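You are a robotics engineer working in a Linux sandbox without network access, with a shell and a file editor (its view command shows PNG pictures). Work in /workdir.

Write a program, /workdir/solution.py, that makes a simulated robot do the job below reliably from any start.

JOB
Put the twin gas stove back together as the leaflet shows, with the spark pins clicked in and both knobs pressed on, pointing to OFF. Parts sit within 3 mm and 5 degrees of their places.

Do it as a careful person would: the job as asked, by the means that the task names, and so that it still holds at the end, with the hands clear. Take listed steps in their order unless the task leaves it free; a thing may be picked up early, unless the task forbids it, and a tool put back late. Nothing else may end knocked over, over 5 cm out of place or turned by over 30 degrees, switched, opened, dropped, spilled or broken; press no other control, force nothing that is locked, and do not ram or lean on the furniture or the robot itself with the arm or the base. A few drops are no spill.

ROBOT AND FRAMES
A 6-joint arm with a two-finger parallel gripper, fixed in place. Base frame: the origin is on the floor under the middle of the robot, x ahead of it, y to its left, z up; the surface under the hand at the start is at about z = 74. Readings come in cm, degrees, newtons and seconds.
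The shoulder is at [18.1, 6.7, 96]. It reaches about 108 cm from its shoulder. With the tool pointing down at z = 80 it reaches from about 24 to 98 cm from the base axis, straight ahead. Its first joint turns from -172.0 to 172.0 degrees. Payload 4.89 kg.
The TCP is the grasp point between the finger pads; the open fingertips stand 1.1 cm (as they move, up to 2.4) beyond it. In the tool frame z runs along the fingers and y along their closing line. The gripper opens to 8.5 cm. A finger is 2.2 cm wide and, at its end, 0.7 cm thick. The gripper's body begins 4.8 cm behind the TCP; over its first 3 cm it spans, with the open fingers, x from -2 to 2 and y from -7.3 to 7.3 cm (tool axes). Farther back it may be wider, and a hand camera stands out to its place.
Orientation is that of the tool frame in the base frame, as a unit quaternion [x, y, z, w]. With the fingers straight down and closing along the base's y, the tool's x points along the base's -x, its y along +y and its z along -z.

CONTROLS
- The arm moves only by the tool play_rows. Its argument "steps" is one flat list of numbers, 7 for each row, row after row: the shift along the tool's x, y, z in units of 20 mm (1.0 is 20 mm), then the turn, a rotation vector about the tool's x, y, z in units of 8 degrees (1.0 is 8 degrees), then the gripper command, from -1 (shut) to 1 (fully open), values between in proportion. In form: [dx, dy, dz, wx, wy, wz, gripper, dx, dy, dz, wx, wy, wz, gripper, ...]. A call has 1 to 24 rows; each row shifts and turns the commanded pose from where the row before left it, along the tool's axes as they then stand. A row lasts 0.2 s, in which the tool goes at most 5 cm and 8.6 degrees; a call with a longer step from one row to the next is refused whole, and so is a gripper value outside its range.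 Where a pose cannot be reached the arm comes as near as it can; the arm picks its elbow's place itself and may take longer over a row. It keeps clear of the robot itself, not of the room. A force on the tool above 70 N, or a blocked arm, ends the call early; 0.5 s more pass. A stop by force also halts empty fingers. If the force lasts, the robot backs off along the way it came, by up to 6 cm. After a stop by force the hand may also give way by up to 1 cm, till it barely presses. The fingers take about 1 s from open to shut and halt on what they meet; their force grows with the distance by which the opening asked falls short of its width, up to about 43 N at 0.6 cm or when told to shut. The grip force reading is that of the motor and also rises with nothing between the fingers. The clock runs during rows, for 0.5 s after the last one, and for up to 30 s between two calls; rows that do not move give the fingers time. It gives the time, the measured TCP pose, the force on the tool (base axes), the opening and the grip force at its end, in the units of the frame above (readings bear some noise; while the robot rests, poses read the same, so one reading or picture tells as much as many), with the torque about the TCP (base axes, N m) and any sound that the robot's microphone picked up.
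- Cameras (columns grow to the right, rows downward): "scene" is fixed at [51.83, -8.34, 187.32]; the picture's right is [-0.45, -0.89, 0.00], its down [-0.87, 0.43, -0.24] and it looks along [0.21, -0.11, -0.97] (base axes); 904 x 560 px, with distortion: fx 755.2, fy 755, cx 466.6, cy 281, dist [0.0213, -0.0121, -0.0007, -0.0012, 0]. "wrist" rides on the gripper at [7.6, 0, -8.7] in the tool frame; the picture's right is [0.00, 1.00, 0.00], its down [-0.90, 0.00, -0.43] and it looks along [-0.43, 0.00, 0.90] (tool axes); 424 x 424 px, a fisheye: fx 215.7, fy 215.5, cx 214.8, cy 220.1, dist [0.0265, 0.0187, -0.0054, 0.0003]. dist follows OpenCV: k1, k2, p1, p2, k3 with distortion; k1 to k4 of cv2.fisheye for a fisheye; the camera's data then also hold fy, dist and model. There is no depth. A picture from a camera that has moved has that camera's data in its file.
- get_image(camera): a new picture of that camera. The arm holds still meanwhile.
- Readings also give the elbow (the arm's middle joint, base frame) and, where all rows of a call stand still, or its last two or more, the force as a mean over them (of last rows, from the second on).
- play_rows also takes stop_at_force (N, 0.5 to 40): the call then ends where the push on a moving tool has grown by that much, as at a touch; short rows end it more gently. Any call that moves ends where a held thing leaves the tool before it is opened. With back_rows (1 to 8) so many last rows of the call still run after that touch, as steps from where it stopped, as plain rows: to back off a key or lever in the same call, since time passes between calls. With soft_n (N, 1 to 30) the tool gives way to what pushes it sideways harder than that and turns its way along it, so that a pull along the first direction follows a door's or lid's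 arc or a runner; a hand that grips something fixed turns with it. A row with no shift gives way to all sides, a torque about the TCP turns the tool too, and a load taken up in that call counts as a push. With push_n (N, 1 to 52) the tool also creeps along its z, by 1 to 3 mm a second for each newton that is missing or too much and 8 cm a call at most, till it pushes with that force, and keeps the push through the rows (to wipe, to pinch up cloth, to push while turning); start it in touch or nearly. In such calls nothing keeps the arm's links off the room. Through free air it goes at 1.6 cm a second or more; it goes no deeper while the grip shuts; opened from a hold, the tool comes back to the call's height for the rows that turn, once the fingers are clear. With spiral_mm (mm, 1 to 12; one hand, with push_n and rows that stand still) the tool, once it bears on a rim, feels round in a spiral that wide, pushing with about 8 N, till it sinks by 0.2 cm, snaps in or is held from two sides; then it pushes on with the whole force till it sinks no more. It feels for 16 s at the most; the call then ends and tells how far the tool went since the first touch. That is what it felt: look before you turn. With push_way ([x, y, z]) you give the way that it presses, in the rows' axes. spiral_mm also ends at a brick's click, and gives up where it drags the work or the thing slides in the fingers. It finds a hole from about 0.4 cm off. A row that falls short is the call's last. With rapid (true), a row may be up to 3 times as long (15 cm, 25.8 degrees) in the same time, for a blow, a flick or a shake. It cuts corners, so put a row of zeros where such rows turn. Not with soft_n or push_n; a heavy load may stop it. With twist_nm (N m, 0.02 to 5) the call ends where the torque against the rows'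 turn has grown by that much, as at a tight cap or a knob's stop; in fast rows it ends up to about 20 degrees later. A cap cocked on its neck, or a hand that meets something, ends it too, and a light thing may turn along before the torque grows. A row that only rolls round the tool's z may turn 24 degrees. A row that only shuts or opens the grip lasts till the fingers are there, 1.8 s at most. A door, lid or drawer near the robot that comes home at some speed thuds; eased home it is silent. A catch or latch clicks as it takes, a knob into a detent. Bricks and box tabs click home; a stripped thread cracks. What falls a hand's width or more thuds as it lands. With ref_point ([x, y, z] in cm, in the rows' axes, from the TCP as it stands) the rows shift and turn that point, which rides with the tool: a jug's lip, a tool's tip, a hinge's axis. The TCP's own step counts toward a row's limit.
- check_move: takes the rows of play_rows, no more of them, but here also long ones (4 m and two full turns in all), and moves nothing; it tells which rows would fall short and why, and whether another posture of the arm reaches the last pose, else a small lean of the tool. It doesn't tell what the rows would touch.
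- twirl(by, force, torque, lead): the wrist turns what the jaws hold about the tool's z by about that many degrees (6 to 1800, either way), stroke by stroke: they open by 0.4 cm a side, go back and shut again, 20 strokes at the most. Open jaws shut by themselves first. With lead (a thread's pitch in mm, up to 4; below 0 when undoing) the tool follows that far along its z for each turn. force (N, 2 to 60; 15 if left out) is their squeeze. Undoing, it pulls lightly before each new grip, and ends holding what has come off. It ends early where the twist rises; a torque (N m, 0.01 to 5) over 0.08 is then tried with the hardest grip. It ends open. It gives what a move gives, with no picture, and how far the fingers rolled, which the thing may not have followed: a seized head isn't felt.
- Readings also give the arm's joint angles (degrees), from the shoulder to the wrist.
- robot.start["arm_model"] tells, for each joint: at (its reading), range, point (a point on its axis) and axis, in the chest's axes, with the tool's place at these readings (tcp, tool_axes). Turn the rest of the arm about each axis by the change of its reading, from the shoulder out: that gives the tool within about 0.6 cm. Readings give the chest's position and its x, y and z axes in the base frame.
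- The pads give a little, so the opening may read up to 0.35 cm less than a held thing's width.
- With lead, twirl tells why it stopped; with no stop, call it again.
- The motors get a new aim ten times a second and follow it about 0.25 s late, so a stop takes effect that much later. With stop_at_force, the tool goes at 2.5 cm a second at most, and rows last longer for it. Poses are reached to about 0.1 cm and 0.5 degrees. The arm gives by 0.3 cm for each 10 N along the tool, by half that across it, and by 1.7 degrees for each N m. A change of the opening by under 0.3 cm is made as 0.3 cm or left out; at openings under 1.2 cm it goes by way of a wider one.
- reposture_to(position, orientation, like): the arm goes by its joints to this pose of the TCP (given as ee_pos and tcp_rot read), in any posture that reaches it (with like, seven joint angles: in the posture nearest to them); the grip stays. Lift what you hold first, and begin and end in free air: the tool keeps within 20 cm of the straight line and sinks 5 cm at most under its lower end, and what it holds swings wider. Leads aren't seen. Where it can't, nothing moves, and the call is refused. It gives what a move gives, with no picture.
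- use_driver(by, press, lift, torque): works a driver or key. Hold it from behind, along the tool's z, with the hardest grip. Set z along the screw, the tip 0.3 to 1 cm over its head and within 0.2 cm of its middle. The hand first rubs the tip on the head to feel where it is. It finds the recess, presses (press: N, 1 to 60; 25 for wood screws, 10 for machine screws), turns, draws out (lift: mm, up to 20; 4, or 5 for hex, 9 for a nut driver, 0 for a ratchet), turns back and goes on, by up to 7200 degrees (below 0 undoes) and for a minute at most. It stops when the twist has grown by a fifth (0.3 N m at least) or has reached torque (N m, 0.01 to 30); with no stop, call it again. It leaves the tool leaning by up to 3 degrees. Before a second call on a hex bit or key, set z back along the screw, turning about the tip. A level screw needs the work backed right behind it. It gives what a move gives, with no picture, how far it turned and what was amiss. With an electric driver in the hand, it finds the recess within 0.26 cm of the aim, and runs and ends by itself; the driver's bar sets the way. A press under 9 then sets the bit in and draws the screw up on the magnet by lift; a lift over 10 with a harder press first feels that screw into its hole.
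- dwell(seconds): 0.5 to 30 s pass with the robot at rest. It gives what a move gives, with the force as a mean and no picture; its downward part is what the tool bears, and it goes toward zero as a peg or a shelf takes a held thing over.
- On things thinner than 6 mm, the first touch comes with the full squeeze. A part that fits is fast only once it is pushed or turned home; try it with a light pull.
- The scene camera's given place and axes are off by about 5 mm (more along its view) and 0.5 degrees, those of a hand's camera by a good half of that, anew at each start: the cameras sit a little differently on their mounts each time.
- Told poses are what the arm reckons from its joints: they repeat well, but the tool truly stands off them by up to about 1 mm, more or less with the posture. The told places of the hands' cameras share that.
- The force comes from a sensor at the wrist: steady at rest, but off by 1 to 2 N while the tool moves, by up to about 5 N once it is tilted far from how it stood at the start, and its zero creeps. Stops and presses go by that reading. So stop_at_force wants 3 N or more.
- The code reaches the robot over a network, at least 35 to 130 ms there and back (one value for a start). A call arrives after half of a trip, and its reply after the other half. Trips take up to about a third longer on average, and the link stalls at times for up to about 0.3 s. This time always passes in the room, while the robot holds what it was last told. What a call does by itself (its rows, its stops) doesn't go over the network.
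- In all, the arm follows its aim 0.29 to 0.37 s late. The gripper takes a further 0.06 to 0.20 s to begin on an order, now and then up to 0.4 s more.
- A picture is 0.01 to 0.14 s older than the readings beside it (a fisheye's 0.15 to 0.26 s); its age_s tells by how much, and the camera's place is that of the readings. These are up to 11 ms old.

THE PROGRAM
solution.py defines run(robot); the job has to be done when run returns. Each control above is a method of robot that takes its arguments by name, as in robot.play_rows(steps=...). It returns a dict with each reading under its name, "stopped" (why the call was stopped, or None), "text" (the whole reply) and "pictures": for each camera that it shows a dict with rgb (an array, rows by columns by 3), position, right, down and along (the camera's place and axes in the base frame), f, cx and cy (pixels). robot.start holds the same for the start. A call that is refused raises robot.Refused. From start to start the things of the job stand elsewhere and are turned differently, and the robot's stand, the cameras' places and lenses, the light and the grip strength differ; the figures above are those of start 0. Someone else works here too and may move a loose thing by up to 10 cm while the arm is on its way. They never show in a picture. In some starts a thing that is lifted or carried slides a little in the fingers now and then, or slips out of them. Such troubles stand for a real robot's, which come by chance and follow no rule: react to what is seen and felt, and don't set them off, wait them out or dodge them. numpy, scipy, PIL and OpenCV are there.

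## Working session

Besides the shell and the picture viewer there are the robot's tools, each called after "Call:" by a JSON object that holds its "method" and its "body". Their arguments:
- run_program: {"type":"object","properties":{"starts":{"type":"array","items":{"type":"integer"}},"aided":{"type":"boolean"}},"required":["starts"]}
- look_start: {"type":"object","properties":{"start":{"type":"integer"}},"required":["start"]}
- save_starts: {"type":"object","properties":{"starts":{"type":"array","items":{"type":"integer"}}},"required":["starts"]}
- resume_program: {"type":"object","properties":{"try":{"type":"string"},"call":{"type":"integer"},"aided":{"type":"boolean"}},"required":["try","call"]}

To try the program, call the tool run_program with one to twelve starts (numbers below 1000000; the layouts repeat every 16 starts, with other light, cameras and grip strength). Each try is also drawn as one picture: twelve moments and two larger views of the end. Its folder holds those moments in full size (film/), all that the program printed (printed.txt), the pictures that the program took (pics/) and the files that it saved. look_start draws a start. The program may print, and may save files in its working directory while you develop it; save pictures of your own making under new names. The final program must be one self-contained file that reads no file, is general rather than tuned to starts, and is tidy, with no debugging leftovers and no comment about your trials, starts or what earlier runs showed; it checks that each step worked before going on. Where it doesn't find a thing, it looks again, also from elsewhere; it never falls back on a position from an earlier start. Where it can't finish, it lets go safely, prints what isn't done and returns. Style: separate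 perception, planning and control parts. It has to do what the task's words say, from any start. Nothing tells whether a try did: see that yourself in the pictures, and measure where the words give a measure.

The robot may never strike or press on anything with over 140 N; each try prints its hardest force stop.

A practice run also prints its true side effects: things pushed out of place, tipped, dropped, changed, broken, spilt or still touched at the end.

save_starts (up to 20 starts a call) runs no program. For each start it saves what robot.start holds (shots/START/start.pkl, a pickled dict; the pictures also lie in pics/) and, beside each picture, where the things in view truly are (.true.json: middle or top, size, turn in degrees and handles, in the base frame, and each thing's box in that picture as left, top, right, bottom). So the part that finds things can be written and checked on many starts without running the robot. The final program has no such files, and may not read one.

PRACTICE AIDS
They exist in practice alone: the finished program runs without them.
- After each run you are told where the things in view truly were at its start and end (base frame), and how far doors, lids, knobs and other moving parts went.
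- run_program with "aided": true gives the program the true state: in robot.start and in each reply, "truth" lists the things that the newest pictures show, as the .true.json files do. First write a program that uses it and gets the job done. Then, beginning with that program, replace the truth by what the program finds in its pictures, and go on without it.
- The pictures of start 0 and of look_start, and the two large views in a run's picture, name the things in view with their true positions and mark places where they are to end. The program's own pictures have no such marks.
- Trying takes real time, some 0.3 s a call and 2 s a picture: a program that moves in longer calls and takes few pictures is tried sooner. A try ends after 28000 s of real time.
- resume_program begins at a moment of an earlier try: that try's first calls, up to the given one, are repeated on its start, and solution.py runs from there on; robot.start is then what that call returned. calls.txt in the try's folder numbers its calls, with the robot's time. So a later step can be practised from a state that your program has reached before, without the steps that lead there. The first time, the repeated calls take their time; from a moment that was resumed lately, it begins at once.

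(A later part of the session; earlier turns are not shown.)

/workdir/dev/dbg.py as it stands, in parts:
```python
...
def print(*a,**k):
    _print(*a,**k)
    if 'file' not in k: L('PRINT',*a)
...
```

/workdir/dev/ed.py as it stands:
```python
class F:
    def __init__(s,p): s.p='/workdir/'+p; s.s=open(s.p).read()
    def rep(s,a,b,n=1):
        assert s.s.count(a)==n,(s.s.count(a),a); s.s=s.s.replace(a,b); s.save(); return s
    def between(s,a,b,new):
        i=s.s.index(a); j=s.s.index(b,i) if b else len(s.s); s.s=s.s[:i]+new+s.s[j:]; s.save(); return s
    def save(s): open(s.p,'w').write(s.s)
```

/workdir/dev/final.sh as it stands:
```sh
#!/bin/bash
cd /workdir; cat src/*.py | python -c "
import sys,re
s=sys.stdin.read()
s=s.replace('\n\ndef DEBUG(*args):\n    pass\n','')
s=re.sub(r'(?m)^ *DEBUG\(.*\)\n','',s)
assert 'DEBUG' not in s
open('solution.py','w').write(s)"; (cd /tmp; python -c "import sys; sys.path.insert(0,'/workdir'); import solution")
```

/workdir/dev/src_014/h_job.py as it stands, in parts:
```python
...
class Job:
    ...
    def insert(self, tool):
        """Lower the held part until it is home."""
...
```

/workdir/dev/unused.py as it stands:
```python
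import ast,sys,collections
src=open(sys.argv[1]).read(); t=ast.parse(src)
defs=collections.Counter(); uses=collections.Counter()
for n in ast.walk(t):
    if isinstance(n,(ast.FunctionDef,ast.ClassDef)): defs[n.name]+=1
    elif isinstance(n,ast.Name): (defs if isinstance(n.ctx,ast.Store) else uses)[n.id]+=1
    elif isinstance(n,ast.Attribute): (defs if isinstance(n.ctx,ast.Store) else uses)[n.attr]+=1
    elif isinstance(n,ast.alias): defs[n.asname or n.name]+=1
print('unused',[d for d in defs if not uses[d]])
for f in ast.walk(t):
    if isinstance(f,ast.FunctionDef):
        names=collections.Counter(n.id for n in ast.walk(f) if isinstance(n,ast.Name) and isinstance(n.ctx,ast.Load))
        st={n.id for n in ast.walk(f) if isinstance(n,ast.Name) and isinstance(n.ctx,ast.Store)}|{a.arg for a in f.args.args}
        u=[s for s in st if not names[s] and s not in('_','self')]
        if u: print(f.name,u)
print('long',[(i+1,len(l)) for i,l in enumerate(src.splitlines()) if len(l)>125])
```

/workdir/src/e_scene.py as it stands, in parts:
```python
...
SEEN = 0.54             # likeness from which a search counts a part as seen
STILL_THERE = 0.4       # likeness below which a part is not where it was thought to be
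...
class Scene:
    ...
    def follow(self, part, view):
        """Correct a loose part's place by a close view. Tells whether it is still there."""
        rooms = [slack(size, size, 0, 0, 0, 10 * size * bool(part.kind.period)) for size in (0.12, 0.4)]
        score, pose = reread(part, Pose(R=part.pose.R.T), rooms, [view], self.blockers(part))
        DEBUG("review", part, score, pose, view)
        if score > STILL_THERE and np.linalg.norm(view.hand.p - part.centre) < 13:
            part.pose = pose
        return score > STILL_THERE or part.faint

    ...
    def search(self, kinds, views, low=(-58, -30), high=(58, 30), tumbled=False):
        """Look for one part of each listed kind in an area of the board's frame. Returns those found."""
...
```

```bash
cd /workdir && cat > dev/t_rev.py <<'E'
import sys,re,glob,numpy as np
np.set_printoptions(precision=2,suppress=True,linewidth=170)
f=lambda s:np.array(s.split(),float); c=np.cos(np.radians(-135)); s=np.sin(np.radians(-135)); R=np.array([[c,-s],[s,c]])
rows=[]
for d in sorted(glob.glob('runs/01[67]_*')+glob.glob('runs/02[0-8]_*')+glob.glob('runs/030*')):
    try: L=open(d+'/log.txt').readlines()
    except Exception: continue
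    for l in L:
        m=re.search(r'review (.*?) (\d\.\d+) d (\d+) moved \[(.*?)\] +truth-est \[(.*?)\] tilt (\d+)',l)
        if m and float(m[2])>.4 and int(m[3])<13:
            after=f(m[5])[:2]; moved=R.T@f(m[4])[:2]; before=after+moved
            if np.linalg.norm(after)<2: rows.append((float(m[2]),np.linalg.norm(moved),np.linalg.norm(before),np.linalg.norm(after),d[5:],m[1],m[3],m[6]))
A=np.array([r[:4] for r in rows])
for lo,hi in((.4,.5),(.5,.56),(.56,.62),(.62,.7),(.7,1)):
  for big in (0,1):
    k=(A[:,0]>lo)&(A[:,0]<=hi)&((A[:,1]>.16)==big)
    if k.any(): print(lo,hi,'big' if big else 'small',k.sum(),'before %.2f after %.2f'%tuple(np.sqrt((A[k,2:]**2).mean(0))))
for r in rows:
    if r[1]>.16 and r[0]<.62: print(np.array(r[:4]),*r[4:])
E
python dev/t_rev.py
```

```text
0.4 0.5 small 34 before 0.10 after 0.12
0.4 0.5 big 9 before 0.20 after 0.31
0.5 0.56 small 47 before 0.08 after 0.09
0.5 0.56 big 4 before 0.10 after 0.33
0.56 0.62 small 90 before 0.11 after 0.10
0.56 0.62 big 1 before 0.55 after 0.07
0.62 0.7 small 126 before 0.09 after 0.09
0.62 0.7 big 6 before 0.17 after 0.13
0.7 1 small 80 before 0.08 after 0.09
0.7 1 big 1 before 0.27 after 0.01
[0.41 0.21 0.26 0.09] 016_start39 large burner top 12 0
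[0.5  0.21 0.03 0.2 ] 020_start52 spark pin 9 0
[0.52 0.44 0.11 0.54] 020_start56 spark pin 9 0
[0.61 0.48 0.55 0.07] 020_start56 spark pin 2 0
[0.46 0.2  0.2  0.39] 020_start56 spark pin 3 90
[0.51 0.24 0.05 0.29] 021_start57 small flame ring 2 30
[0.41 0.43 0.33 0.11] 025_start61 large flame ring 8 79
[0.55 0.31 0.14 0.17] 025_start61 large flame ring 2 79
[0.42 0.32 0.2  0.51] 026_start62 large flame ring 2 180
[0.5  0.35 0.05 0.3 ] 026_start62 large burner top 9 0
[0.5  0.54 0.3  0.24] 026_start62 large burner top 2 0
[0.43 0.35 0.01 0.35] 026_start64 small burner top 9 40
[0.54 0.2  0.04 0.19] 028_start62 large flame ring 2 180
[0.49 0.28 0.05 0.33] 030_start78 small burner top 2 0
```

```bash
cd /workdir && python - <<'E'
import sys; sys.path.insert(0,'dev')
from ed import F
F('src/e_scene.py').rep('''        if score > STILL_THERE and np.linalg.norm(view.hand.p - part.centre) < 13:''','''        if score > SEEN and np.linalg.norm(view.hand.p - part.centre) < 13:''').rep('''"""Correct a loose part's place by a close view. Tells whether it is still there."""''','''"""Correct a loose part's place where a close view shows it clearly. Tells whether it is still there."""''')
E
dev/final.sh && python dev/unused.py solution.py && grep -n -i "debug\|pickle\|open(\|truth\|trial" solution.py; md5sum solution.py; sed -n '/def shows_seated/,/def uppermost/p' solution.py; tail -16 solution.py
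```

```text
unused ['run', '__call__', '__matmul__', '_']
long []
4a32524629578bc19eed124dfb6455b1  solution.py
    def shows_seated(self, step, views, strictly=True):
        """Whether the views show the part of this step in its seat; `strictly`, also no better beside it."""
        seat = self.stove.pose @ step.seat
        part, spin = Part(step.kind, seat), bool(step.kind.period)
        part.shape, points = step.kind.seated, step.kind.seated.points
        blockers = [body for body in self.blockers(part) if getattr(body, "step", None) is not step]
        rooms = [slack(0.06, 0.06, 0.03, 0.3, 0.3, spin)] + [slack(0.4, 0.4, 0.3, 6, 6, 6 * spin)] * strictly
        score, part.pose = reread(part, Pose(part.shape.centre), rooms, best_views(part, views, blockers), blockers,
                                  amiss=lambda guess: (seat(points) - guess.pose(points))[:, 2].max())
        return score > STILL_THERE and part.sits_in(seat) and (part.kind is not KNOB or pointer_lead(part, views) > 0)

    def uppermost(self):
        if self.holding():
            self.lower_to(self.load.part.pose)
            self.release()
        if self.scene:
            self.look_over([((0, -4, PLATE), 34, 0, 0)])


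def run(robot):
    job = Job(robot)
    for stage in (job.assemble, job.withdraw):
        try:
            stage()
        except (Trouble, robot.Refused) as trouble:
            print(f"Stopped: {trouble}.")
    undone = job.undone()
    print("Not done: " + ", ".join(step.name for step in undone) if undone else "The stove is back together.")
```

Call:
{"method": "run_program", "body": {"starts": [89,90,91,92,93,94,95,96], "aided": false}}

```text
start 89: the program ran to its end; ended at 679 s after 301 calls; force stops 0; side effects: none; picture: runs/031_start89/film.png
truly, at the start (base frame, cm): drip dish middle [92.2, 6.5, 75.7], turned -37.0 degrees; large burner cup middle [85.2, -5.3, 76.5], turned -135.0 degrees; large flame ring middle [78.8, -0.4, 75.9], turned -135.0 degrees; large burner top middle [71.1, -3.3, 75.9], turned 153.0 degrees; pan support middle [103.5, -10.3, 78.2], turned -81.0 degrees; drip dish middle [35.3, -43.3, 75.7], turned 52.0 degrees; small burner cup middle [51.6, -41.0, 76.5], turned -135.0 degrees; small flame ring middle [48.6, -22.8, 75.5], turned -157.0 degrees; small burner top middle [61.3, -10.3, 75.4], turned 56.0 degrees; pan support middle [49.6, -57.7, 78.2], turned -32.0 degrees; spark pin middle [64.8, -16.5, 77.0], turned -135.0 degrees; stove knob middle [69.4, -12.6, 76.2], turned -135.0 degrees; spark pin middle [61.7, -19.6, 77.0], turned -135.0 degrees; stove knob middle [56.6, -15.1, 75.9], turned 143.0 degrees
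truly, at the end (base frame, cm): drip dish middle [84.2, -24.1, 81.5], turned -55.0 degrees; large burner cup middle [84.2, -24.1, 82.9], turned 150.0 degrees; large flame ring middle [84.1, -24.1, 84.6], turned -155.0 degrees; large burner top middle [84.1, -24.1, 85.7], turned 131.0 degrees; pan support middle [84.1, -24.1, 84.0], turned -45.0 degrees; drip dish middle [69.3, -38.9, 81.5], turned 146.0 degrees; small burner cup middle [69.3, -38.9, 82.9], turned -49.0 degrees; small flame ring middle [69.3, -38.9, 84.6], turned -157.0 degrees; small burner top middle [69.2, -38.9, 85.7], turned 62.0 degrees; pan support middle [69.2, -39.0, 84.0], turned 45.0 degrees; stove knob middle [72.2, -21.7, 82.3], turned -135.0 degrees; spark pin middle [71.9, -41.5, 83.3], turned -145.0 degrees; stove knob middle [66.9, -27.0, 82.3], turned -135.0 degrees; twin stove middle [74.9, -30.4, 78.7], turned -135.0 degrees; gas stove board middle [71.1, -25.8, 75.2], turned -135.0 degrees; gas stove leaflet middle [77.6, -63.7, 87.3], turned -132.0 degrees
The stove is back together.

start 90: the program ran to its end; ended at 659 s after 304 calls; force stops 0; side effects: none; picture: runs/031_start90/film.png
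truly, at the start (base frame, cm): drip dish middle [77.5, 21.3, 75.6], turned 172.0 degrees; large burner cup middle [74.0, 3.7, 76.5], turned -37.0 degrees; large flame ring middle [69.0, 10.9, 75.9], turned -138.0 degrees; large burner top middle [60.5, -0.4, 75.9], turned -135.0 degrees; pan support middle [93.5, -0.5, 78.1], turned -105.0 degrees; drip dish middle [19.8, -37.5, 75.7], turned 168.0 degrees; small burner cup middle [37.5, -33.9, 76.5], turned -135.0 degrees; small flame ring middle [29.6, -22.7, 75.9], turned -89.0 degrees; small burner top middle [34.9, -26.8, 75.9], turned -42.0 degrees; pan support middle [38.3, -48.9, 78.2], turned -135.0 degrees; spark pin middle [50.7, -9.4, 77.0], turned -135.0 degrees; stove knob middle [75.8, -4.0, 76.2], turned 122.0 degrees; spark pin middle [47.6, -12.5, 77.0], turned -135.0 degrees; stove knob middle [45.1, -6.8, 76.2], turned 8.0 degrees
truly, at the end (base frame, cm): drip dish middle [70.1, -16.9, 81.5], turned 155.0 degrees; large burner cup middle [70.0, -17.0, 82.9], turned -76.0 degrees; large flame ring middle [70.1, -17.0, 84.6], turned -158.0 degrees; large burner top middle [70.1, -17.0, 85.7], turned -126.0 degrees; pan support middle [69.9, -16.9, 84.0], turned -135.0 degrees; drip dish middle [55.1, -31.9, 81.5], turned 162.0 degrees; small burner cup middle [55.2, -31.9, 82.9], turned -54.0 degrees; small flame ring middle [55.2, -31.9, 84.6], turned -65.0 degrees; small burner top middle [55.2, -31.8, 85.7], turned -28.0 degrees; pan support middle [55.2, -31.8, 84.0], turned -135.0 degrees; stove knob middle [52.8, -19.9, 82.3], turned -135.0 degrees; spark pin middle [57.8, -34.4, 83.3], turned -156.0 degrees; stove knob middle [58.1, -14.6, 82.3], turned -135.0 degrees; twin stove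 middle [60.8, -23.3, 78.7], turned -135.0 degrees; gas stove board middle [56.9, -18.7, 75.2], turned -135.0 degrees; gas stove leaflet middle [74.1, -47.2, 87.3], turned -144.0 degrees
The stove is back together.

start 91: the program ran to its end; ended at 645 s after 302 calls; force stops 0; side effects: none; picture: runs/031_start91/film.png
truly, at the start (base frame, cm): drip dish middle [81.6, -0.8, 75.7], turned -47.0 degrees; large burner cup middle [78.1, -12.4, 76.5], turned -135.0 degrees; large flame ring middle [71.8, -7.4, 75.9], turned -135.0 degrees; large burner top middle [62.0, -9.5, 75.5], turned -116.0 degrees; pan support middle [97.4, -18.7, 78.2], turned 163.0 degrees; drip dish middle [30.5, -53.6, 75.7], turned -149.0 degrees; small burner cup middle [44.5, -48.1, 76.5], turned -135.0 degrees; small flame ring middle [33.8, -37.8, 75.5], turned -89.0 degrees; small burner top middle [43.6, -35.4, 75.9], turned -167.0 degrees; pan support middle [45.4, -63.1, 78.2], turned -135.0 degrees; spark pin middle [57.8, -23.5, 77.0], turned -135.0 degrees; stove knob middle [56.2, -17.5, 76.2], turned 110.0 degrees; spark pin middle [54.7, -26.7, 77.0], turned -135.0 degrees; stove knob middle [50.3, -24.3, 76.2], turned -95.0 degrees; twin stove middle [67.9, -37.5, 78.7], turned -135.0 degrees; gas stove board middle [64.0, -32.9, 75.2], turned -135.0 degrees
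truly, at the end (base frame, cm): drip dish middle [77.1, -31.2, 81.5], turned -109.0 degrees; large burner cup middle [77.1, -31.1, 82.9], turned 143.0 degrees; large flame ring middle [77.1, -31.1, 84.6], turned -159.0 degrees; large burner top middle [77.1, -31.1, 85.7], turned -98.0 degrees; pan support middle [77.0, -31.1, 84.0], turned 135.0 degrees; drip dish middle [62.2, -46.0, 81.5], turned -159.0 degrees; small burner cup middle [62.2, -46.0, 82.9], turned -46.0 degrees; small flame ring middle [62.2, -46.0, 84.6], turned -89.0 degrees; small burner top middle [62.3, -46.0, 85.7], turned -159.0 degrees; pan support middle [62.3, -45.9, 84.0], turned -135.0 degrees; stove knob middle [65.2, -28.7, 82.3], turned -135.0 degrees; spark pin middle [64.8, -48.6, 83.3], turned -135.0 degrees; stove knob middle [59.8, -34.1, 82.3], turned -135.0 degrees; twin stove middle [67.9, -37.5, 78.7], turned -135.0 degrees; gas stove board middle [64.0, -32.9, 75.2], turned -135.0 degrees; gas stove leaflet middle [82.4, -63.9, 87.3], turned -117.0 degrees
The stove is back together.

start 92: the program ran to its end; ended at 766 s after 335 calls; force stops 0; side effects: none; picture: runs/031_start92/film.png
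truly, at the start (base frame, cm): drip dish middle [89.1, 14.3, 75.7], turned 51.0 degrees; large burner cup middle [80.5, 0.0, 76.5], turned -50.0 degrees; large flame ring middle [71.8, 6.7, 75.9], turned -135.0 degrees; large burner top middle [67.5, -0.4, 75.9], turned -135.0 degrees; pan support middle [101.8, -0.6, 78.0], turned 143.0 degrees; drip dish middle [31.5, -37.8, 75.7], turned -135.0 degrees; small burner cup middle [44.5, -33.9, 76.5], turned -135.0 degrees; small flame ring middle [33.9, -25.1, 75.9], turned -75.0 degrees; small burner top middle [53.4, -3.6, 75.3], turned 29.0 degrees; pan support middle [45.4, -48.9, 78.2], turned -135.0 degrees; stove knob middle [85.7, -5.9, 76.2], turned -104.0 degrees; spark pin middle [54.7, -12.5, 77.0], turned -135.0 degrees; stove knob middle [45.0, -12.1, 75.8], turned -146.0 degrees; twin stove middle [67.9, -23.3, 78.7], turned -135.0 degrees; gas stove board middle [64.0, -18.7, 75.2], turned -135.0 degrees
truly, at the end (base frame, cm): drip dish middle [77.1, -16.9, 81.5], turned 41.0 degrees; large burner cup middle [77.1, -17.0, 82.9], turned -105.0 degrees; large flame ring middle [77.1, -17.0, 84.6], turned 150.0 degrees; large burner top middle [77.1, -17.1, 85.7], turned -122.0 degrees; pan support middle [77.0, -17.0, 84.0], turned 135.0 degrees; drip dish middle [62.2, -31.9, 81.5], turned -130.0 degrees; small burner cup middle [62.2, -31.9, 82.9], turned -52.0 degrees; small flame ring middle [62.2, -31.9, 84.6], turned -61.0 degrees; small burner top middle [62.3, -31.8, 85.7], turned -50.0 degrees; pan support middle [62.2, -31.9, 84.0], turned -45.0 degrees; stove knob middle [59.8, -19.9, 82.3], turned -135.0 degrees; spark pin middle [64.8, -34.4, 83.3], turned -145.0 degrees; stove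 knob middle [65.2, -14.6, 82.3], turned -135.0 degrees; twin stove middle [67.9, -23.3, 78.7], turned -135.0 degrees; gas stove board middle [64.0, -18.7, 75.2], turned -135.0 degrees; gas stove leaflet middle [71.5, -55.8, 87.3], turned -140.0 degrees
small burner top on the right: the small burner top is not between the fingers
small burner top on the right: the arm was stopped on its way (stopped in row 7: the held thing left the tool; the commanded pose is now the measured one)
The stove is back together.

start 93: the program ran to its end; ended at 678 s after 315 calls; force stops 0; side effects: none; picture: runs/031_start93/film.png
truly, at the start (base frame, cm): drip dish middle [84.4, 18.7, 75.7], turned -57.0 degrees; large burner cup middle [78.1, 1.8, 76.5], turned -135.0 degrees; large flame ring middle [70.4, 8.1, 75.9], turned -59.0 degrees; large burner top middle [67.5, -0.4, 75.9], turned -135.0 degrees; pan support middle [98.1, -1.2, 78.2], turned 11.0 degrees; drip dish middle [29.8, -39.7, 75.7], turned 30.0 degrees; small burner cup middle [44.5, -34.0, 76.5], turned -135.0 degrees; small flame ring middle [42.4, -25.2, 75.9], turned 54.0 degrees; small burner top middle [50.5, -7.4, 75.6], turned 148.0 degrees; pan support middle [45.4, -48.9, 78.2], turned -135.0 degrees; stove knob middle [54.1, -3.1, 75.8], turned -54.0 degrees; stove knob middle [45.8, -13.2, 76.2], turned 163.0 degrees; twin stove middle [67.9, -23.3, 78.7], turned -135.0 degrees; gas stove board middle [64.0, -18.8, 75.2], turned -135.0 degrees; gas stove leaflet middle [68.8, -58.0, 87.3], turned -143.0 degrees
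truly, at the end (base frame, cm): drip dish middle [77.1, -17.0, 81.5], turned -41.0 degrees; large burner cup middle [77.1, -17.0, 82.9], turned 155.0 degrees; large flame ring middle [77.1, -17.1, 84.6], turned -82.0 degrees; large burner top middle [77.1, -17.0, 85.7], turned -126.0 degrees; pan support middle [77.0, -17.0, 84.0], turned 45.0 degrees; drip dish middle [62.3, -31.9, 81.5], turned 40.0 degrees; small burner cup middle [62.2, -31.9, 82.9], turned -51.0 degrees; small flame ring middle [62.2, -31.9, 84.6], turned 62.0 degrees; small burner top middle [62.3, -32.0, 85.7], turned 146.0 degrees; pan support middle [62.2, -31.9, 84.0], turned -45.0 degrees; stove knob middle [65.2, -14.6, 82.3], turned -135.0 degrees; spark pin middle [64.9, -34.5, 83.3], turned -145.0 degrees; stove knob middle [59.8, -19.9, 82.3], turned -135.0 degrees; twin stove middle [67.9, -23.4, 78.7], turned -135.0 degrees; gas stove board middle [64.0, -18.8, 75.2], turned -135.0 degrees; gas stove leaflet middle [68.8, -58.0, 87.3], turned -143.0 degrees
stove knob on the right: the stove knob is not between the fingers
The stove is back together.

start 94: the program ran to its end; ended at 699 s after 315 calls; force stops 0; side effects: none; picture: runs/031_start94/film.png
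truly, at the start (base frame, cm): drip dish middle [76.9, 14.8, 75.7], turned 53.0 degrees; large burner cup middle [71.1, 1.8, 76.5], turned -135.0 degrees; large flame ring middle [64.7, 6.7, 75.9], turned -135.0 degrees; large burner top middle [60.5, -0.4, 75.9], turned -135.0 degrees; pan support middle [94.1, 3.0, 78.1], turned 115.0 degrees; drip dish middle [24.4, -37.8, 75.7], turned -135.0 degrees; small burner cup middle [34.0, -18.7, 76.5], turned -139.0 degrees; small flame ring middle [34.9, -28.1, 75.9], turned 76.0 degrees; small burner top middle [39.5, -12.7, 75.9], turned 162.0 degrees; pan support middle [38.3, -48.9, 78.2], turned -135.0 degrees; spark pin middle [50.7, -9.4, 77.0], turned -135.0 degrees; stove knob middle [50.4, -3.2, 76.2], turned 51.0 degrees; spark pin middle [47.6, -12.5, 77.0], turned -135.0 degrees; stove knob middle [42.4, -19.0, 76.2], turned 174.0 degrees; twin stove middle [60.8, -23.3, 78.7], turned -135.0 degrees; gas stove leaflet middle [68.2, -56.2, 87.3], turned -146.0 degrees
truly, at the end (base frame, cm): drip dish middle [70.0, -17.0, 81.5], turned 81.0 degrees; large burner cup middle [70.0, -17.0, 82.9], turned 152.0 degrees; large flame ring middle [70.0, -17.0, 84.6], turned -165.0 degrees; large burner top middle [70.0, -16.9, 85.7], turned -135.0 degrees; pan support middle [70.0, -17.0, 84.0], turned 135.0 degrees; drip dish middle [55.1, -31.9, 81.5], turned -146.0 degrees; small burner cup middle [55.2, -31.9, 82.9], turned 68.0 degrees; small flame ring middle [55.2, -31.9, 84.6], turned 81.0 degrees; small burner top middle [55.1, -31.8, 85.7], turned 154.0 degrees; pan support middle [55.2, -31.8, 84.0], turned -135.0 degrees; stove knob middle [58.1, -14.6, 82.3], turned -135.0 degrees; spark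 pin middle [57.8, -34.4, 83.3], turned -155.0 degrees; stove knob middle [52.8, -19.9, 82.3], turned -135.0 degrees; twin stove middle [60.8, -23.3, 78.7], turned -135.0 degrees; gas stove board middle [56.9, -18.7, 75.2], turned -135.0 degrees; gas stove leaflet middle [68.2, -56.2, 87.3], turned -146.0 degrees
small burner cup on the right: the small burner cup is not between the fingers
The stove is back together.

start 95: the program ran to its end; ended at 682 s after 324 calls; force stops 0; side effects: none; picture: runs/031_start95/film.png
truly, at the start (base frame, cm): drip dish middle [86.1, 12.1, 75.7], turned -72.0 degrees; large burner cup middle [81.7, -1.8, 76.5], turned -135.0 degrees; large flame ring middle [75.3, 3.2, 75.9], turned -135.0 degrees; large burner top middle [67.7, -0.2, 75.9], turned 107.0 degrees; pan support middle [104.7, -7.8, 78.2], turned -138.0 degrees; drip dish middle [32.2, -41.6, 75.7], turned 61.0 degrees; small burner cup middle [48.1, -37.5, 76.5], turned -135.0 degrees; small flame ring middle [45.0, -31.2, 75.9], turned 85.0 degrees; small burner top middle [47.4, -19.0, 75.9], turned 109.0 degrees; pan support middle [48.9, -52.5, 78.2], turned -135.0 degrees; stove knob middle [57.9, -6.4, 75.8], turned 164.0 degrees; stove knob middle [54.3, -20.6, 76.2], turned -135.0 degrees; twin stove middle [71.4, -26.9, 78.7], turned -135.0 degrees; gas stove board middle [67.5, -22.3, 75.2], turned -135.0 degrees
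truly, at the end (base frame, cm): drip dish middle [80.7, -20.6, 81.5], turned -144.0 degrees; large burner cup middle [80.6, -20.6, 82.9], turned 147.0 degrees; large flame ring middle [80.6, -20.6, 84.6], turned -165.0 degrees; large burner top middle [80.6, -20.5, 85.7], turned 88.0 degrees; pan support middle [80.6, -20.5, 84.0], turned -135.0 degrees; drip dish middle [65.7, -35.4, 81.5], turned 64.0 degrees; small burner cup middle [65.8, -35.4, 82.9], turned -60.0 degrees; small flame ring middle [65.8, -35.4, 84.6], turned 95.0 degrees; small burner top middle [65.9, -35.4, 85.7], turned 113.0 degrees; pan support middle [65.7, -35.3, 84.0], turned -45.0 degrees; stove knob middle [63.4, -23.5, 82.3], turned -135.0 degrees; spark pin middle [68.4, -38.0, 83.3], turned -145.0 degrees; stove knob middle [68.7, -18.1, 82.3], turned -135.0 degrees; twin stove middle [71.4, -26.9, 78.7], turned -135.0 degrees; gas stove board middle [67.5, -22.3, 75.2], turned -135.0 degrees; gas stove leaflet middle [83.4, -56.9, 87.3], turned -138.0 degrees
small flame ring on the right: the small flame ring is not between the fingers
The stove is back together.

start 96: the program ran to its end; ended at 656 s after 301 calls; force stops 0; side effects: none; picture: runs/031_start96/film.png
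truly, at the start (base frame, cm): drip dish middle [101.5, 9.9, 75.7], turned -141.0 degrees; large burner cup middle [92.3, -5.3, 76.5], turned -135.0 degrees; large flame ring middle [87.2, 4.0, 75.9], turned 149.0 degrees; large burner top middle [80.4, -2.9, 75.9], turned -54.0 degrees; pan support middle [113.2, -9.0, 78.2], turned 97.0 degrees; drip dish middle [44.5, -46.9, 75.7], turned -37.0 degrees; small burner cup middle [58.7, -41.0, 76.5], turned -135.0 degrees; small flame ring middle [51.0, -30.2, 75.9], turned 71.0 degrees; small burner top middle [66.3, -13.9, 75.9], turned 46.0 degrees; pan support middle [59.5, -56.0, 78.2], turned -135.0 degrees; spark pin middle [71.9, -16.5, 77.0], turned -135.0 degrees; stove knob middle [72.6, -9.0, 76.2], turned 100.0 degrees; spark pin middle [68.8, -19.6, 77.0], turned -135.0 degrees; stove knob middle [65.2, -22.5, 76.2], turned 42.0 degrees
truly, at the end (base frame, cm): drip dish middle [91.2, -24.1, 81.5], turned -136.0 degrees; large burner cup middle [91.3, -24.1, 82.9], turned 157.0 degrees; large flame ring middle [91.3, -24.1, 84.6], turned 136.0 degrees; large burner top middle [91.2, -24.1, 85.7], turned -55.0 degrees; pan support middle [91.2, -24.1, 84.0], turned 135.0 degrees; drip dish middle [76.4, -39.0, 81.5], turned -31.0 degrees; small burner cup middle [76.4, -39.0, 82.9], turned -43.0 degrees; small flame ring middle [76.4, -39.0, 84.6], turned 84.0 degrees; small burner top middle [76.4, -39.0, 85.7], turned 34.0 degrees; pan support middle [76.3, -39.0, 84.0], turned -45.0 degrees; stove knob middle [74.0, -27.0, 82.3], turned -135.0 degrees; spark pin middle [79.0, -41.5, 83.3], turned -175.0 degrees; stove knob middle [79.3, -21.7, 82.3], turned -135.0 degrees; twin stove middle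 [82.0, -30.4, 78.7], turned -135.0 degrees; gas stove board middle [78.1, -25.8, 75.2], turned -135.0 degrees; gas stove leaflet middle [92.7, -60.3, 87.3], turned -121.0 degrees
The stove is back together.
```

```bash
cd /workdir && md5sum solution.py runs/031_start96/solution.py
```

```text
4a32524629578bc19eed124dfb6455b1  solution.py
4a32524629578bc19eed124dfb6455b1  runs/031_start96/solution.py
```

Call:
{"method": "run_program", "body": {"starts": [97,98,99,100,101,102,103,104], "aided": false}}

```text
start 97: the program ran to its end; ended at 713 s after 325 calls; force stops 0; side effects: none; picture: runs/032_start97/film.png
truly, at the start (base frame, cm): drip dish middle [86.6, 3.2, 75.7], turned -135.0 degrees; large burner cup middle [81.7, -8.8, 76.5], turned -135.0 degrees; large flame ring middle [75.3, -3.9, 75.9], turned -135.0 degrees; large burner top middle [68.3, -8.9, 75.9], turned 78.0 degrees; pan support middle [105.7, -12.7, 78.0], turned -138.0 degrees; drip dish middle [35.0, -48.4, 75.7], turned -135.0 degrees; small burner cup middle [48.1, -44.5, 76.5], turned -135.0 degrees; small flame ring middle [50.7, -26.4, 75.9], turned -45.0 degrees; small burner top middle [46.1, -34.1, 75.9], turned -69.0 degrees; pan support middle [48.9, -59.5, 78.2], turned -135.0 degrees; spark pin middle [61.3, -20.0, 77.0], turned -135.0 degrees; stove knob middle [61.7, -13.9, 76.2], turned 117.0 degrees; spark pin middle [58.2, -23.1, 77.0], turned -135.0 degrees; stove knob middle [56.9, -19.2, 76.2], turned -49.0 degrees; twin stove middle [71.4, -33.9, 78.7], turned -135.0 degrees; gas stove board middle [67.5, -29.3, 75.2], turned -135.0 degrees
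truly, at the end (base frame, cm): drip dish middle [80.6, -27.7, 81.5], turned -164.0 degrees; large burner cup middle [80.6, -27.6, 82.9], turned 149.0 degrees; large flame ring middle [80.6, -27.6, 84.6], turned -139.0 degrees; large burner top middle [80.6, -27.6, 85.7], turned 67.0 degrees; pan support middle [80.6, -27.6, 84.0], turned -135.0 degrees; drip dish middle [65.8, -42.5, 81.5], turned -150.0 degrees; small burner cup middle [65.8, -42.5, 82.9], turned -47.0 degrees; small flame ring middle [65.8, -42.5, 84.6], turned -43.0 degrees; small burner top middle [65.8, -42.5, 85.7], turned -60.0 degrees; pan support middle [65.8, -42.4, 84.0], turned -135.0 degrees; stove knob middle [63.4, -30.5, 82.3], turned -135.0 degrees; spark pin middle [68.4, -45.1, 83.3], turned -139.0 degrees; stove knob middle [68.7, -25.2, 82.3], turned -135.0 degrees; twin stove middle [71.4, -33.9, 78.7], turned -135.0 degrees; gas stove board middle [67.5, -29.3, 75.2], turned -135.0 degrees; gas stove leaflet middle [83.0, -60.2, 87.3], turned -137.0 degrees
drip dish on the left: the drip dish is not between the fingers
The stove is back together.

start 98: the program ran to its end; ended at 699 s after 323 calls; force stops 0; side effects: none; picture: runs/032_start98/film.png
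truly, at the start (base frame, cm): drip dish middle [94.6, 13.2, 75.7], turned 168.0 degrees; large burner cup middle [88.7, -1.8, 76.5], turned -135.0 degrees; large flame ring middle [82.4, 3.2, 75.9], turned -135.0 degrees; large burner top middle [73.9, -0.2, 75.9], turned 59.0 degrees; pan support middle [110.9, 0.9, 78.2], turned -45.0 degrees; drip dish middle [40.0, -39.2, 75.7], turned -158.0 degrees; small burner cup middle [55.2, -37.5, 76.5], turned -135.0 degrees; small flame ring middle [47.4, -26.0, 75.9], turned 26.0 degrees; small burner top middle [55.3, -18.1, 75.9], turned -12.0 degrees; pan support middle [52.2, -55.4, 78.2], turned 30.0 degrees; spark pin middle [68.4, -12.9, 77.0], turned -135.0 degrees; stove knob middle [58.3, -25.3, 76.2], turned 99.0 degrees; spark pin middle [65.3, -16.1, 77.0], turned -135.0 degrees; stove knob middle [66.3, -8.2, 76.2], turned -26.0 degrees
truly, at the end (base frame, cm): drip dish middle [87.7, -20.5, 81.5], turned 109.0 degrees; large burner cup middle [87.7, -20.5, 82.9], turned 144.0 degrees; large flame ring middle [87.7, -20.5, 84.6], turned -143.0 degrees; large burner top middle [87.7, -20.5, 85.7], turned 54.0 degrees; pan support middle [87.7, -20.5, 84.0], turned -44.0 degrees; drip dish middle [72.8, -35.4, 81.5], turned -75.0 degrees; small burner cup middle [72.9, -35.4, 82.9], turned 164.0 degrees; small flame ring middle [72.9, -35.4, 84.6], turned 36.0 degrees; small burner top middle [72.9, -35.4, 85.7], turned -12.0 degrees; pan support middle [72.8, -35.4, 84.0], turned 135.0 degrees; stove knob middle [70.4, -23.5, 82.3], turned -135.0 degrees; spark pin middle [75.5, -38.0, 83.3], turned -146.0 degrees; stove knob middle [75.8, -18.1, 82.3], turned -135.0 degrees; twin stove middle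 [78.5, -26.9, 78.7], turned -135.0 degrees; gas stove board middle [74.6, -22.3, 75.2], turned -135.0 degrees; gas stove leaflet middle [77.6, -60.1, 87.3], turned -134.0 degrees
large burner top on the left: the large burner top is not between the fingers
The stove is back together.

start 99: the program ran to its end; ended at 665 s after 300 calls; force stops 0; side effects: none; picture: runs/032_start99/film.png
truly, at the start (base frame, cm): drip dish middle [87.8, 24.1, 75.6], turned -141.0 degrees; large burner cup middle [81.7, 5.3, 76.5], turned -135.0 degrees; large flame ring middle [71.2, 11.5, 75.9], turned -175.0 degrees; large burner top middle [61.6, 4.0, 75.6], turned 158.0 degrees; pan support middle [100.1, 0.5, 78.2], turned -1.0 degrees; drip dish middle [30.3, -34.1, 75.7], turned -19.0 degrees; small burner cup middle [48.1, -30.4, 76.5], turned -135.0 degrees; small flame ring middle [51.7, -8.1, 75.9], turned -32.0 degrees; small burner top middle [45.3, -15.0, 75.9], turned -27.0 degrees; pan support middle [48.9, -45.4, 78.2], turned -135.0 degrees; spark pin middle [61.3, -5.9, 77.0], turned -135.0 degrees; stove knob middle [70.1, 2.2, 76.2], turned -45.0 degrees; spark pin middle [58.2, -9.0, 77.0], turned -135.0 degrees; stove knob middle [44.8, -24.7, 76.2], turned 44.0 degrees
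truly, at the end (base frame, cm): drip dish middle [80.5, -13.5, 81.5], turned -150.0 degrees; large burner cup middle [80.6, -13.4, 82.9], turned 153.0 degrees; large flame ring middle [80.6, -13.5, 84.6], turned 156.0 degrees; large burner top middle [80.6, -13.5, 85.7], turned 175.0 degrees; pan support middle [80.6, -13.5, 84.0], turned 45.0 degrees; drip dish middle [65.8, -28.3, 81.5], turned -10.0 degrees; small burner cup middle [65.8, -28.3, 82.9], turned -49.0 degrees; small flame ring middle [65.8, -28.4, 84.6], turned -40.0 degrees; small burner top middle [65.7, -28.4, 85.7], turned -27.0 degrees; pan support middle [65.7, -28.3, 84.0], turned -45.0 degrees; stove knob middle [68.7, -11.0, 82.3], turned -135.0 degrees; spark pin middle [68.4, -30.9, 83.3], turned -145.0 degrees; stove knob middle [63.4, -16.4, 82.3], turned -135.0 degrees; twin stove middle [71.4, -19.8, 78.7], turned -135.0 degrees; gas stove board middle [67.5, -15.2, 75.2], turned -135.0 degrees; gas stove leaflet middle [80.2, -47.3, 87.3], turned -127.0 degrees
The stove is back together.

start 100: the program ran to its end; ended at 660 s after 300 calls; force stops 0; side effects: none; picture: runs/032_start100/film.png
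truly, at the start (base frame, cm): drip dish middle [87.0, 14.9, 75.6], turned -57.0 degrees; large burner cup middle [78.1, -5.3, 76.5], turned -135.0 degrees; large flame ring middle [72.8, 1.3, 75.9], turned 142.0 degrees; large burner top middle [48.0, -17.9, 75.9], turned 40.0 degrees; pan support middle [102.0, -2.2, 78.1], turned -70.0 degrees; drip dish middle [29.4, -46.0, 75.7], turned -70.0 degrees; small burner cup middle [44.5, -41.0, 76.5], turned -135.0 degrees; small flame ring middle [36.6, -30.9, 75.9], turned -164.0 degrees; small burner top middle [45.6, -31.9, 75.9], turned -179.0 degrees; pan support middle [45.4, -56.0, 78.2], turned -135.0 degrees; stove knob middle [61.9, -4.3, 76.2], turned -114.0 degrees; stove knob middle [69.9, -7.5, 76.2], turned -81.0 degrees
truly, at the end (base frame, cm): drip dish middle [77.0, -24.1, 81.5], turned -51.0 degrees; large burner cup middle [77.1, -24.1, 82.9], turned 164.0 degrees; large flame ring middle [77.1, -24.1, 84.6], turned 117.0 degrees; large burner top middle [77.1, -24.0, 85.7], turned 50.0 degrees; pan support middle [77.0, -24.1, 84.0], turned -45.0 degrees; drip dish middle [62.2, -39.0, 81.5], turned -65.0 degrees; small burner cup middle [62.2, -39.0, 82.9], turned -57.0 degrees; small flame ring middle [62.2, -39.0, 84.6], turned -145.0 degrees; small burner top middle [62.2, -39.0, 85.7], turned -172.0 degrees; pan support middle [62.3, -38.8, 84.0], turned -135.0 degrees; stove knob middle [59.8, -27.0, 82.3], turned -135.0 degrees; spark pin middle [64.8, -41.5, 83.3], turned -155.0 degrees; stove knob middle [65.2, -21.7, 82.3], turned -135.0 degrees; twin stove middle [67.9, -30.4, 78.7], turned -135.0 degrees; gas stove board middle [64.0, -25.8, 75.2], turned -135.0 degrees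; gas stove leaflet middle [72.7, -64.2, 87.3], turned -140.0 degrees
The stove is back together.

start 101: the program ran to its end; ended at 656 s after 305 calls; force stops 0; side effects: none; picture: runs/032_start101/film.png
truly, at the start (base frame, cm): drip dish middle [96.5, 22.0, 75.7], turned 69.0 degrees; large burner cup middle [88.7, 5.3, 76.5], turned -135.0 degrees; large flame ring middle [82.4, 10.2, 75.9], turned -135.0 degrees; large burner top middle [78.1, 3.2, 75.9], turned -135.0 degrees; pan support middle [113.3, 4.5, 77.9], turned 178.0 degrees; drip dish middle [41.4, -37.6, 75.7], turned -43.0 degrees; small burner cup middle [55.1, -30.4, 76.5], turned -135.0 degrees; small flame ring middle [46.9, -20.1, 75.9], turned -9.0 degrees; small burner top middle [60.9, -3.8, 75.5], turned 31.0 degrees; pan support middle [56.0, -45.4, 78.2], turned -135.0 degrees; spark pin middle [68.4, -5.9, 77.0], turned -135.0 degrees; stove knob middle [72.6, 8.0, 75.9], turned 74.0 degrees; spark pin middle [65.3, -9.0, 77.0], turned -135.0 degrees; stove knob middle [68.3, 3.7, 75.9], turned -82.0 degrees
truly, at the end (base frame, cm): drip dish middle [87.7, -13.4, 81.5], turned -8.0 degrees; large burner cup middle [87.7, -13.5, 82.9], turned 155.0 degrees; large flame ring middle [87.7, -13.5, 84.6], turned 154.0 degrees; large burner top middle [87.7, -13.5, 85.7], turned -122.0 degrees; pan support middle [87.7, -13.4, 84.0], turned 45.0 degrees; drip dish middle [72.8, -28.3, 81.5], turned -36.0 degrees; small burner cup middle [72.8, -28.3, 82.9], turned -32.0 degrees; small flame ring middle [72.8, -28.4, 84.6], turned -1.0 degrees; small burner top middle [72.8, -28.4, 85.7], turned 42.0 degrees; pan support middle [72.8, -28.3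, 84.0], turned -45.0 degrees; stove knob middle [70.4, -16.4, 82.3], turned -135.0 degrees; spark pin middle [75.5, -30.9, 83.3], turned -155.0 degrees; stove knob middle [75.8, -11.1, 82.3], turned -135.0 degrees; twin stove middle [78.5, -19.8, 78.7], turned -135.0 degrees; gas stove board middle [74.6, -15.2, 75.2], turned -135.0 degrees; gas stove leaflet middle [78.9, -53.1, 87.3], turned -135.0 degrees
The stove is back together.

start 102: the program ran to its end; ended at 642 s after 299 calls; force stops 0; side effects: none; picture: runs/032_start102/film.png
truly, at the start (base frame, cm): drip dish middle [91.3, 28.0, 75.6], turned 124.0 degrees; large burner cup middle [85.2, 8.8, 76.5], turned -135.0 degrees; large flame ring middle [78.6, 18.4, 75.9], turned 139.0 degrees; large burner top middle [73.0, 10.9, 75.9], turned 70.0 degrees; pan support middle [110.1, 7.4, 77.9], turned 83.0 degrees; drip dish middle [38.5, -30.8, 75.7], turned -135.0 degrees; small burner cup middle [51.6, -26.9, 76.5], turned -135.0 degrees; small flame ring middle [51.1, -19.3, 75.9], turned 136.0 degrees; small burner top middle [49.2, -10.9, 75.9], turned 78.0 degrees; pan support middle [50.3, -43.0, 78.2], turned 51.0 degrees; stove knob middle [63.8, 2.7, 76.2], turned -29.0 degrees; stove knob middle [58.9, -0.8, 76.2], turned 144.0 degrees
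truly, at the end (base frame, cm): drip dish middle [84.2, -10.0, 81.5], turned 115.0 degrees; large burner cup middle [84.2, -9.9, 82.9], turned 169.0 degrees; large flame ring middle [84.2, -9.9, 84.6], turned 121.0 degrees; large burner top middle [84.2, -9.9, 85.7], turned 58.0 degrees; pan support middle [84.1, -10.0, 84.0], turned 45.0 degrees; drip dish middle [69.3, -24.8, 81.5], turned -130.0 degrees; small burner cup middle [69.3, -24.7, 82.9], turned 169.0 degrees; small flame ring middle [69.4, -24.8, 84.6], turned 138.0 degrees; small burner top middle [69.3, -24.8, 85.7], turned 81.0 degrees; pan support middle [69.2, -24.7, 84.0], turned 135.0 degrees; stove knob middle [72.3, -7.5, 82.3], turned -135.0 degrees; spark pin middle [71.9, -27.4, 83.3], turned -156.0 degrees; stove knob middle [66.9, -12.9, 82.3], turned -135.0 degrees; twin stove middle [75.0, -16.3, 78.7], turned -135.0 degrees; gas stove board middle [71.1, -11.7, 75.2], turned -135.0 degrees; gas stove leaflet middle [88.3, -46.2, 87.3], turned -140.0 degrees
The stove is back together.

start 103: the program ran to its end; ended at 727 s after 323 calls; force stops 0; side effects: none; picture: runs/032_start103/film.png
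truly, at the start (base frame, cm): drip dish middle [89.1, 24.8, 75.6], turned -143.0 degrees; large burner cup middle [85.8, 2.9, 76.5], turned 158.0 degrees; large flame ring middle [76.4, 11.7, 75.9], turned -14.0 degrees; large burner top middle [69.9, 4.5, 75.9], turned 147.0 degrees; pan support middle [102.7, 7.4, 78.2], turned 31.0 degrees; drip dish middle [35.0, -34.3, 75.7], turned -135.0 degrees; small burner cup middle [48.1, -30.4, 76.5], turned -135.0 degrees; small flame ring middle [65.4, -2.6, 75.9], turned -95.0 degrees; small burner top middle [49.1, -18.7, 75.9], turned -135.0 degrees; pan support middle [48.9, -45.4, 78.2], turned -135.0 degrees; spark pin middle [61.3, -5.9, 77.0], turned -135.0 degrees; stove knob middle [46.4, -10.9, 75.8], turned -94.0 degrees; spark pin middle [58.2, -9.0, 77.0], turned -135.0 degrees; stove knob middle [52.7, -14.6, 76.2], turned 40.0 degrees; gas stove leaflet middle [79.3, -47.7, 87.3], turned -127.0 degrees; twin stove middle [71.4, -19.8, 78.7], turned -135.0 degrees
truly, at the end (base frame, cm): drip dish middle [80.6, -13.5, 81.5], turned -143.0 degrees; large burner cup middle [80.6, -13.5, 82.9], turned 105.0 degrees; large flame ring middle [80.6, -13.5, 84.6], turned -31.0 degrees; large burner top middle [80.6, -13.4, 85.7], turned 134.0 degrees; pan support middle [80.5, -13.5, 84.0], turned 45.0 degrees; drip dish middle [65.7, -28.3, 81.5], turned -125.0 degrees; small burner cup middle [65.7, -28.3, 82.9], turned -40.0 degrees; small flame ring middle [65.8, -28.3, 84.6], turned -127.0 degrees; small burner top middle [65.8, -28.4, 85.7], turned -151.0 degrees; pan support middle [65.7, -28.3, 84.0], turned -45.0 degrees; stove knob middle [63.4, -16.4, 82.3], turned -135.0 degrees; spark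 pin middle [68.4, -30.9, 83.3], turned -145.0 degrees; stove knob middle [68.7, -11.0, 82.3], turned -135.0 degrees; twin stove middle [71.4, -19.8, 78.7], turned -135.0 degrees; gas stove board middle [67.5, -15.2, 75.2], turned -135.0 degrees; gas stove leaflet middle [79.3, -47.7, 87.3], turned -127.0 degrees
stove knob on the left: the stove knob is not where it was
stove knob on the left: the arm did not get to where it was sent
The stove is back together.

start 104: the program ran to its end; ended at 636 s after 299 calls; force stops 0; side effects: none; picture: runs/032_start104/film.png
truly, at the start (base frame, cm): drip dish middle [84.1, 20.4, 75.7], turned 130.0 degrees; large burner cup middle [83.8, 5.0, 76.5], turned 45.0 degrees; large flame ring middle [75.3, 10.2, 75.9], turned -135.0 degrees; large burner top middle [68.7, 5.6, 75.9], turned 167.0 degrees; pan support middle [103.3, 4.4, 78.2], turned -57.0 degrees; drip dish middle [35.0, -34.3, 75.7], turned -135.0 degrees; small burner cup middle [48.1, -30.4, 76.5], turned -135.0 degrees; small flame ring middle [37.8, -22.0, 75.9], turned -112.0 degrees; small burner top middle [46.7, -18.5, 75.9], turned 12.0 degrees; pan support middle [44.7, -48.3, 78.2], turned -43.0 degrees; spark pin middle [61.3, -5.9, 77.0], turned -135.0 degrees; stove knob middle [65.9, -2.0, 76.2], turned -135.0 degrees; spark pin middle [58.2, -9.0, 77.0], turned -135.0 degrees; stove knob middle [50.6, -10.3, 76.2], turned 2.0 degrees; twin stove middle [71.4, -19.8, 78.7], turned -135.0 degrees; gas stove board middle [67.5, -15.2, 75.2], turned -135.0 degrees
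truly, at the end (base frame, cm): drip dish middle [80.6, -13.4, 81.5], turned 76.0 degrees; large burner cup middle [80.6, -13.5, 82.9], turned -14.0 degrees; large flame ring middle [80.6, -13.5, 84.6], turned -148.0 degrees; large burner top middle [80.6, -13.4, 85.7], turned 151.0 degrees; pan support middle [80.7, -13.5, 84.0], turned -45.0 degrees; drip dish middle [65.7, -28.4, 81.5], turned -138.0 degrees; small burner cup middle [65.8, -28.3, 82.9], turned 162.0 degrees; small flame ring middle [65.8, -28.4, 84.6], turned -85.0 degrees; small burner top middle [65.8, -28.4, 85.7], turned 25.0 degrees; pan support middle [65.7, -28.4, 84.0], turned 45.0 degrees; stove knob middle [68.7, -11.1, 82.3], turned -135.0 degrees; spark pin middle [68.4, -30.9, 83.3], turned -145.0 degrees; stove knob middle [63.4, -16.4, 82.3], turned -135.0 degrees; twin stove middle [71.4, -19.8, 78.7], turned -135.0 degrees; gas stove board middle [67.5, -15.2, 75.2], turned -135.0 degrees; gas stove leaflet middle [79.8, -52.4, 87.3], turned -120.0 degrees
The stove is back together.
```

```bash
cd /workdir && md5sum solution.py && wc -l solution.py && python3 -m py_compile solution.py && grep -n -i -E "debug|truth|open\(|imwrite|pickle|start [0-9]|trial" solution.py | head -20; ls runs | tail -20; ls runs/031_start92
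```

```text
4a32524629578bc19eed124dfb6455b1  solution.py
1853 solution.py
030_start77
030_start78
030_start79
030_start80
031_start89
031_start90
031_start91
031_start92
031_start93
031_start94
031_start95
031_start96
032_start100
032_start101
032_start102
032_start103
032_start104
032_start97
032_start98
032_start99
calls.txt
film
film.png
pics
printed.txt
solution.py
```

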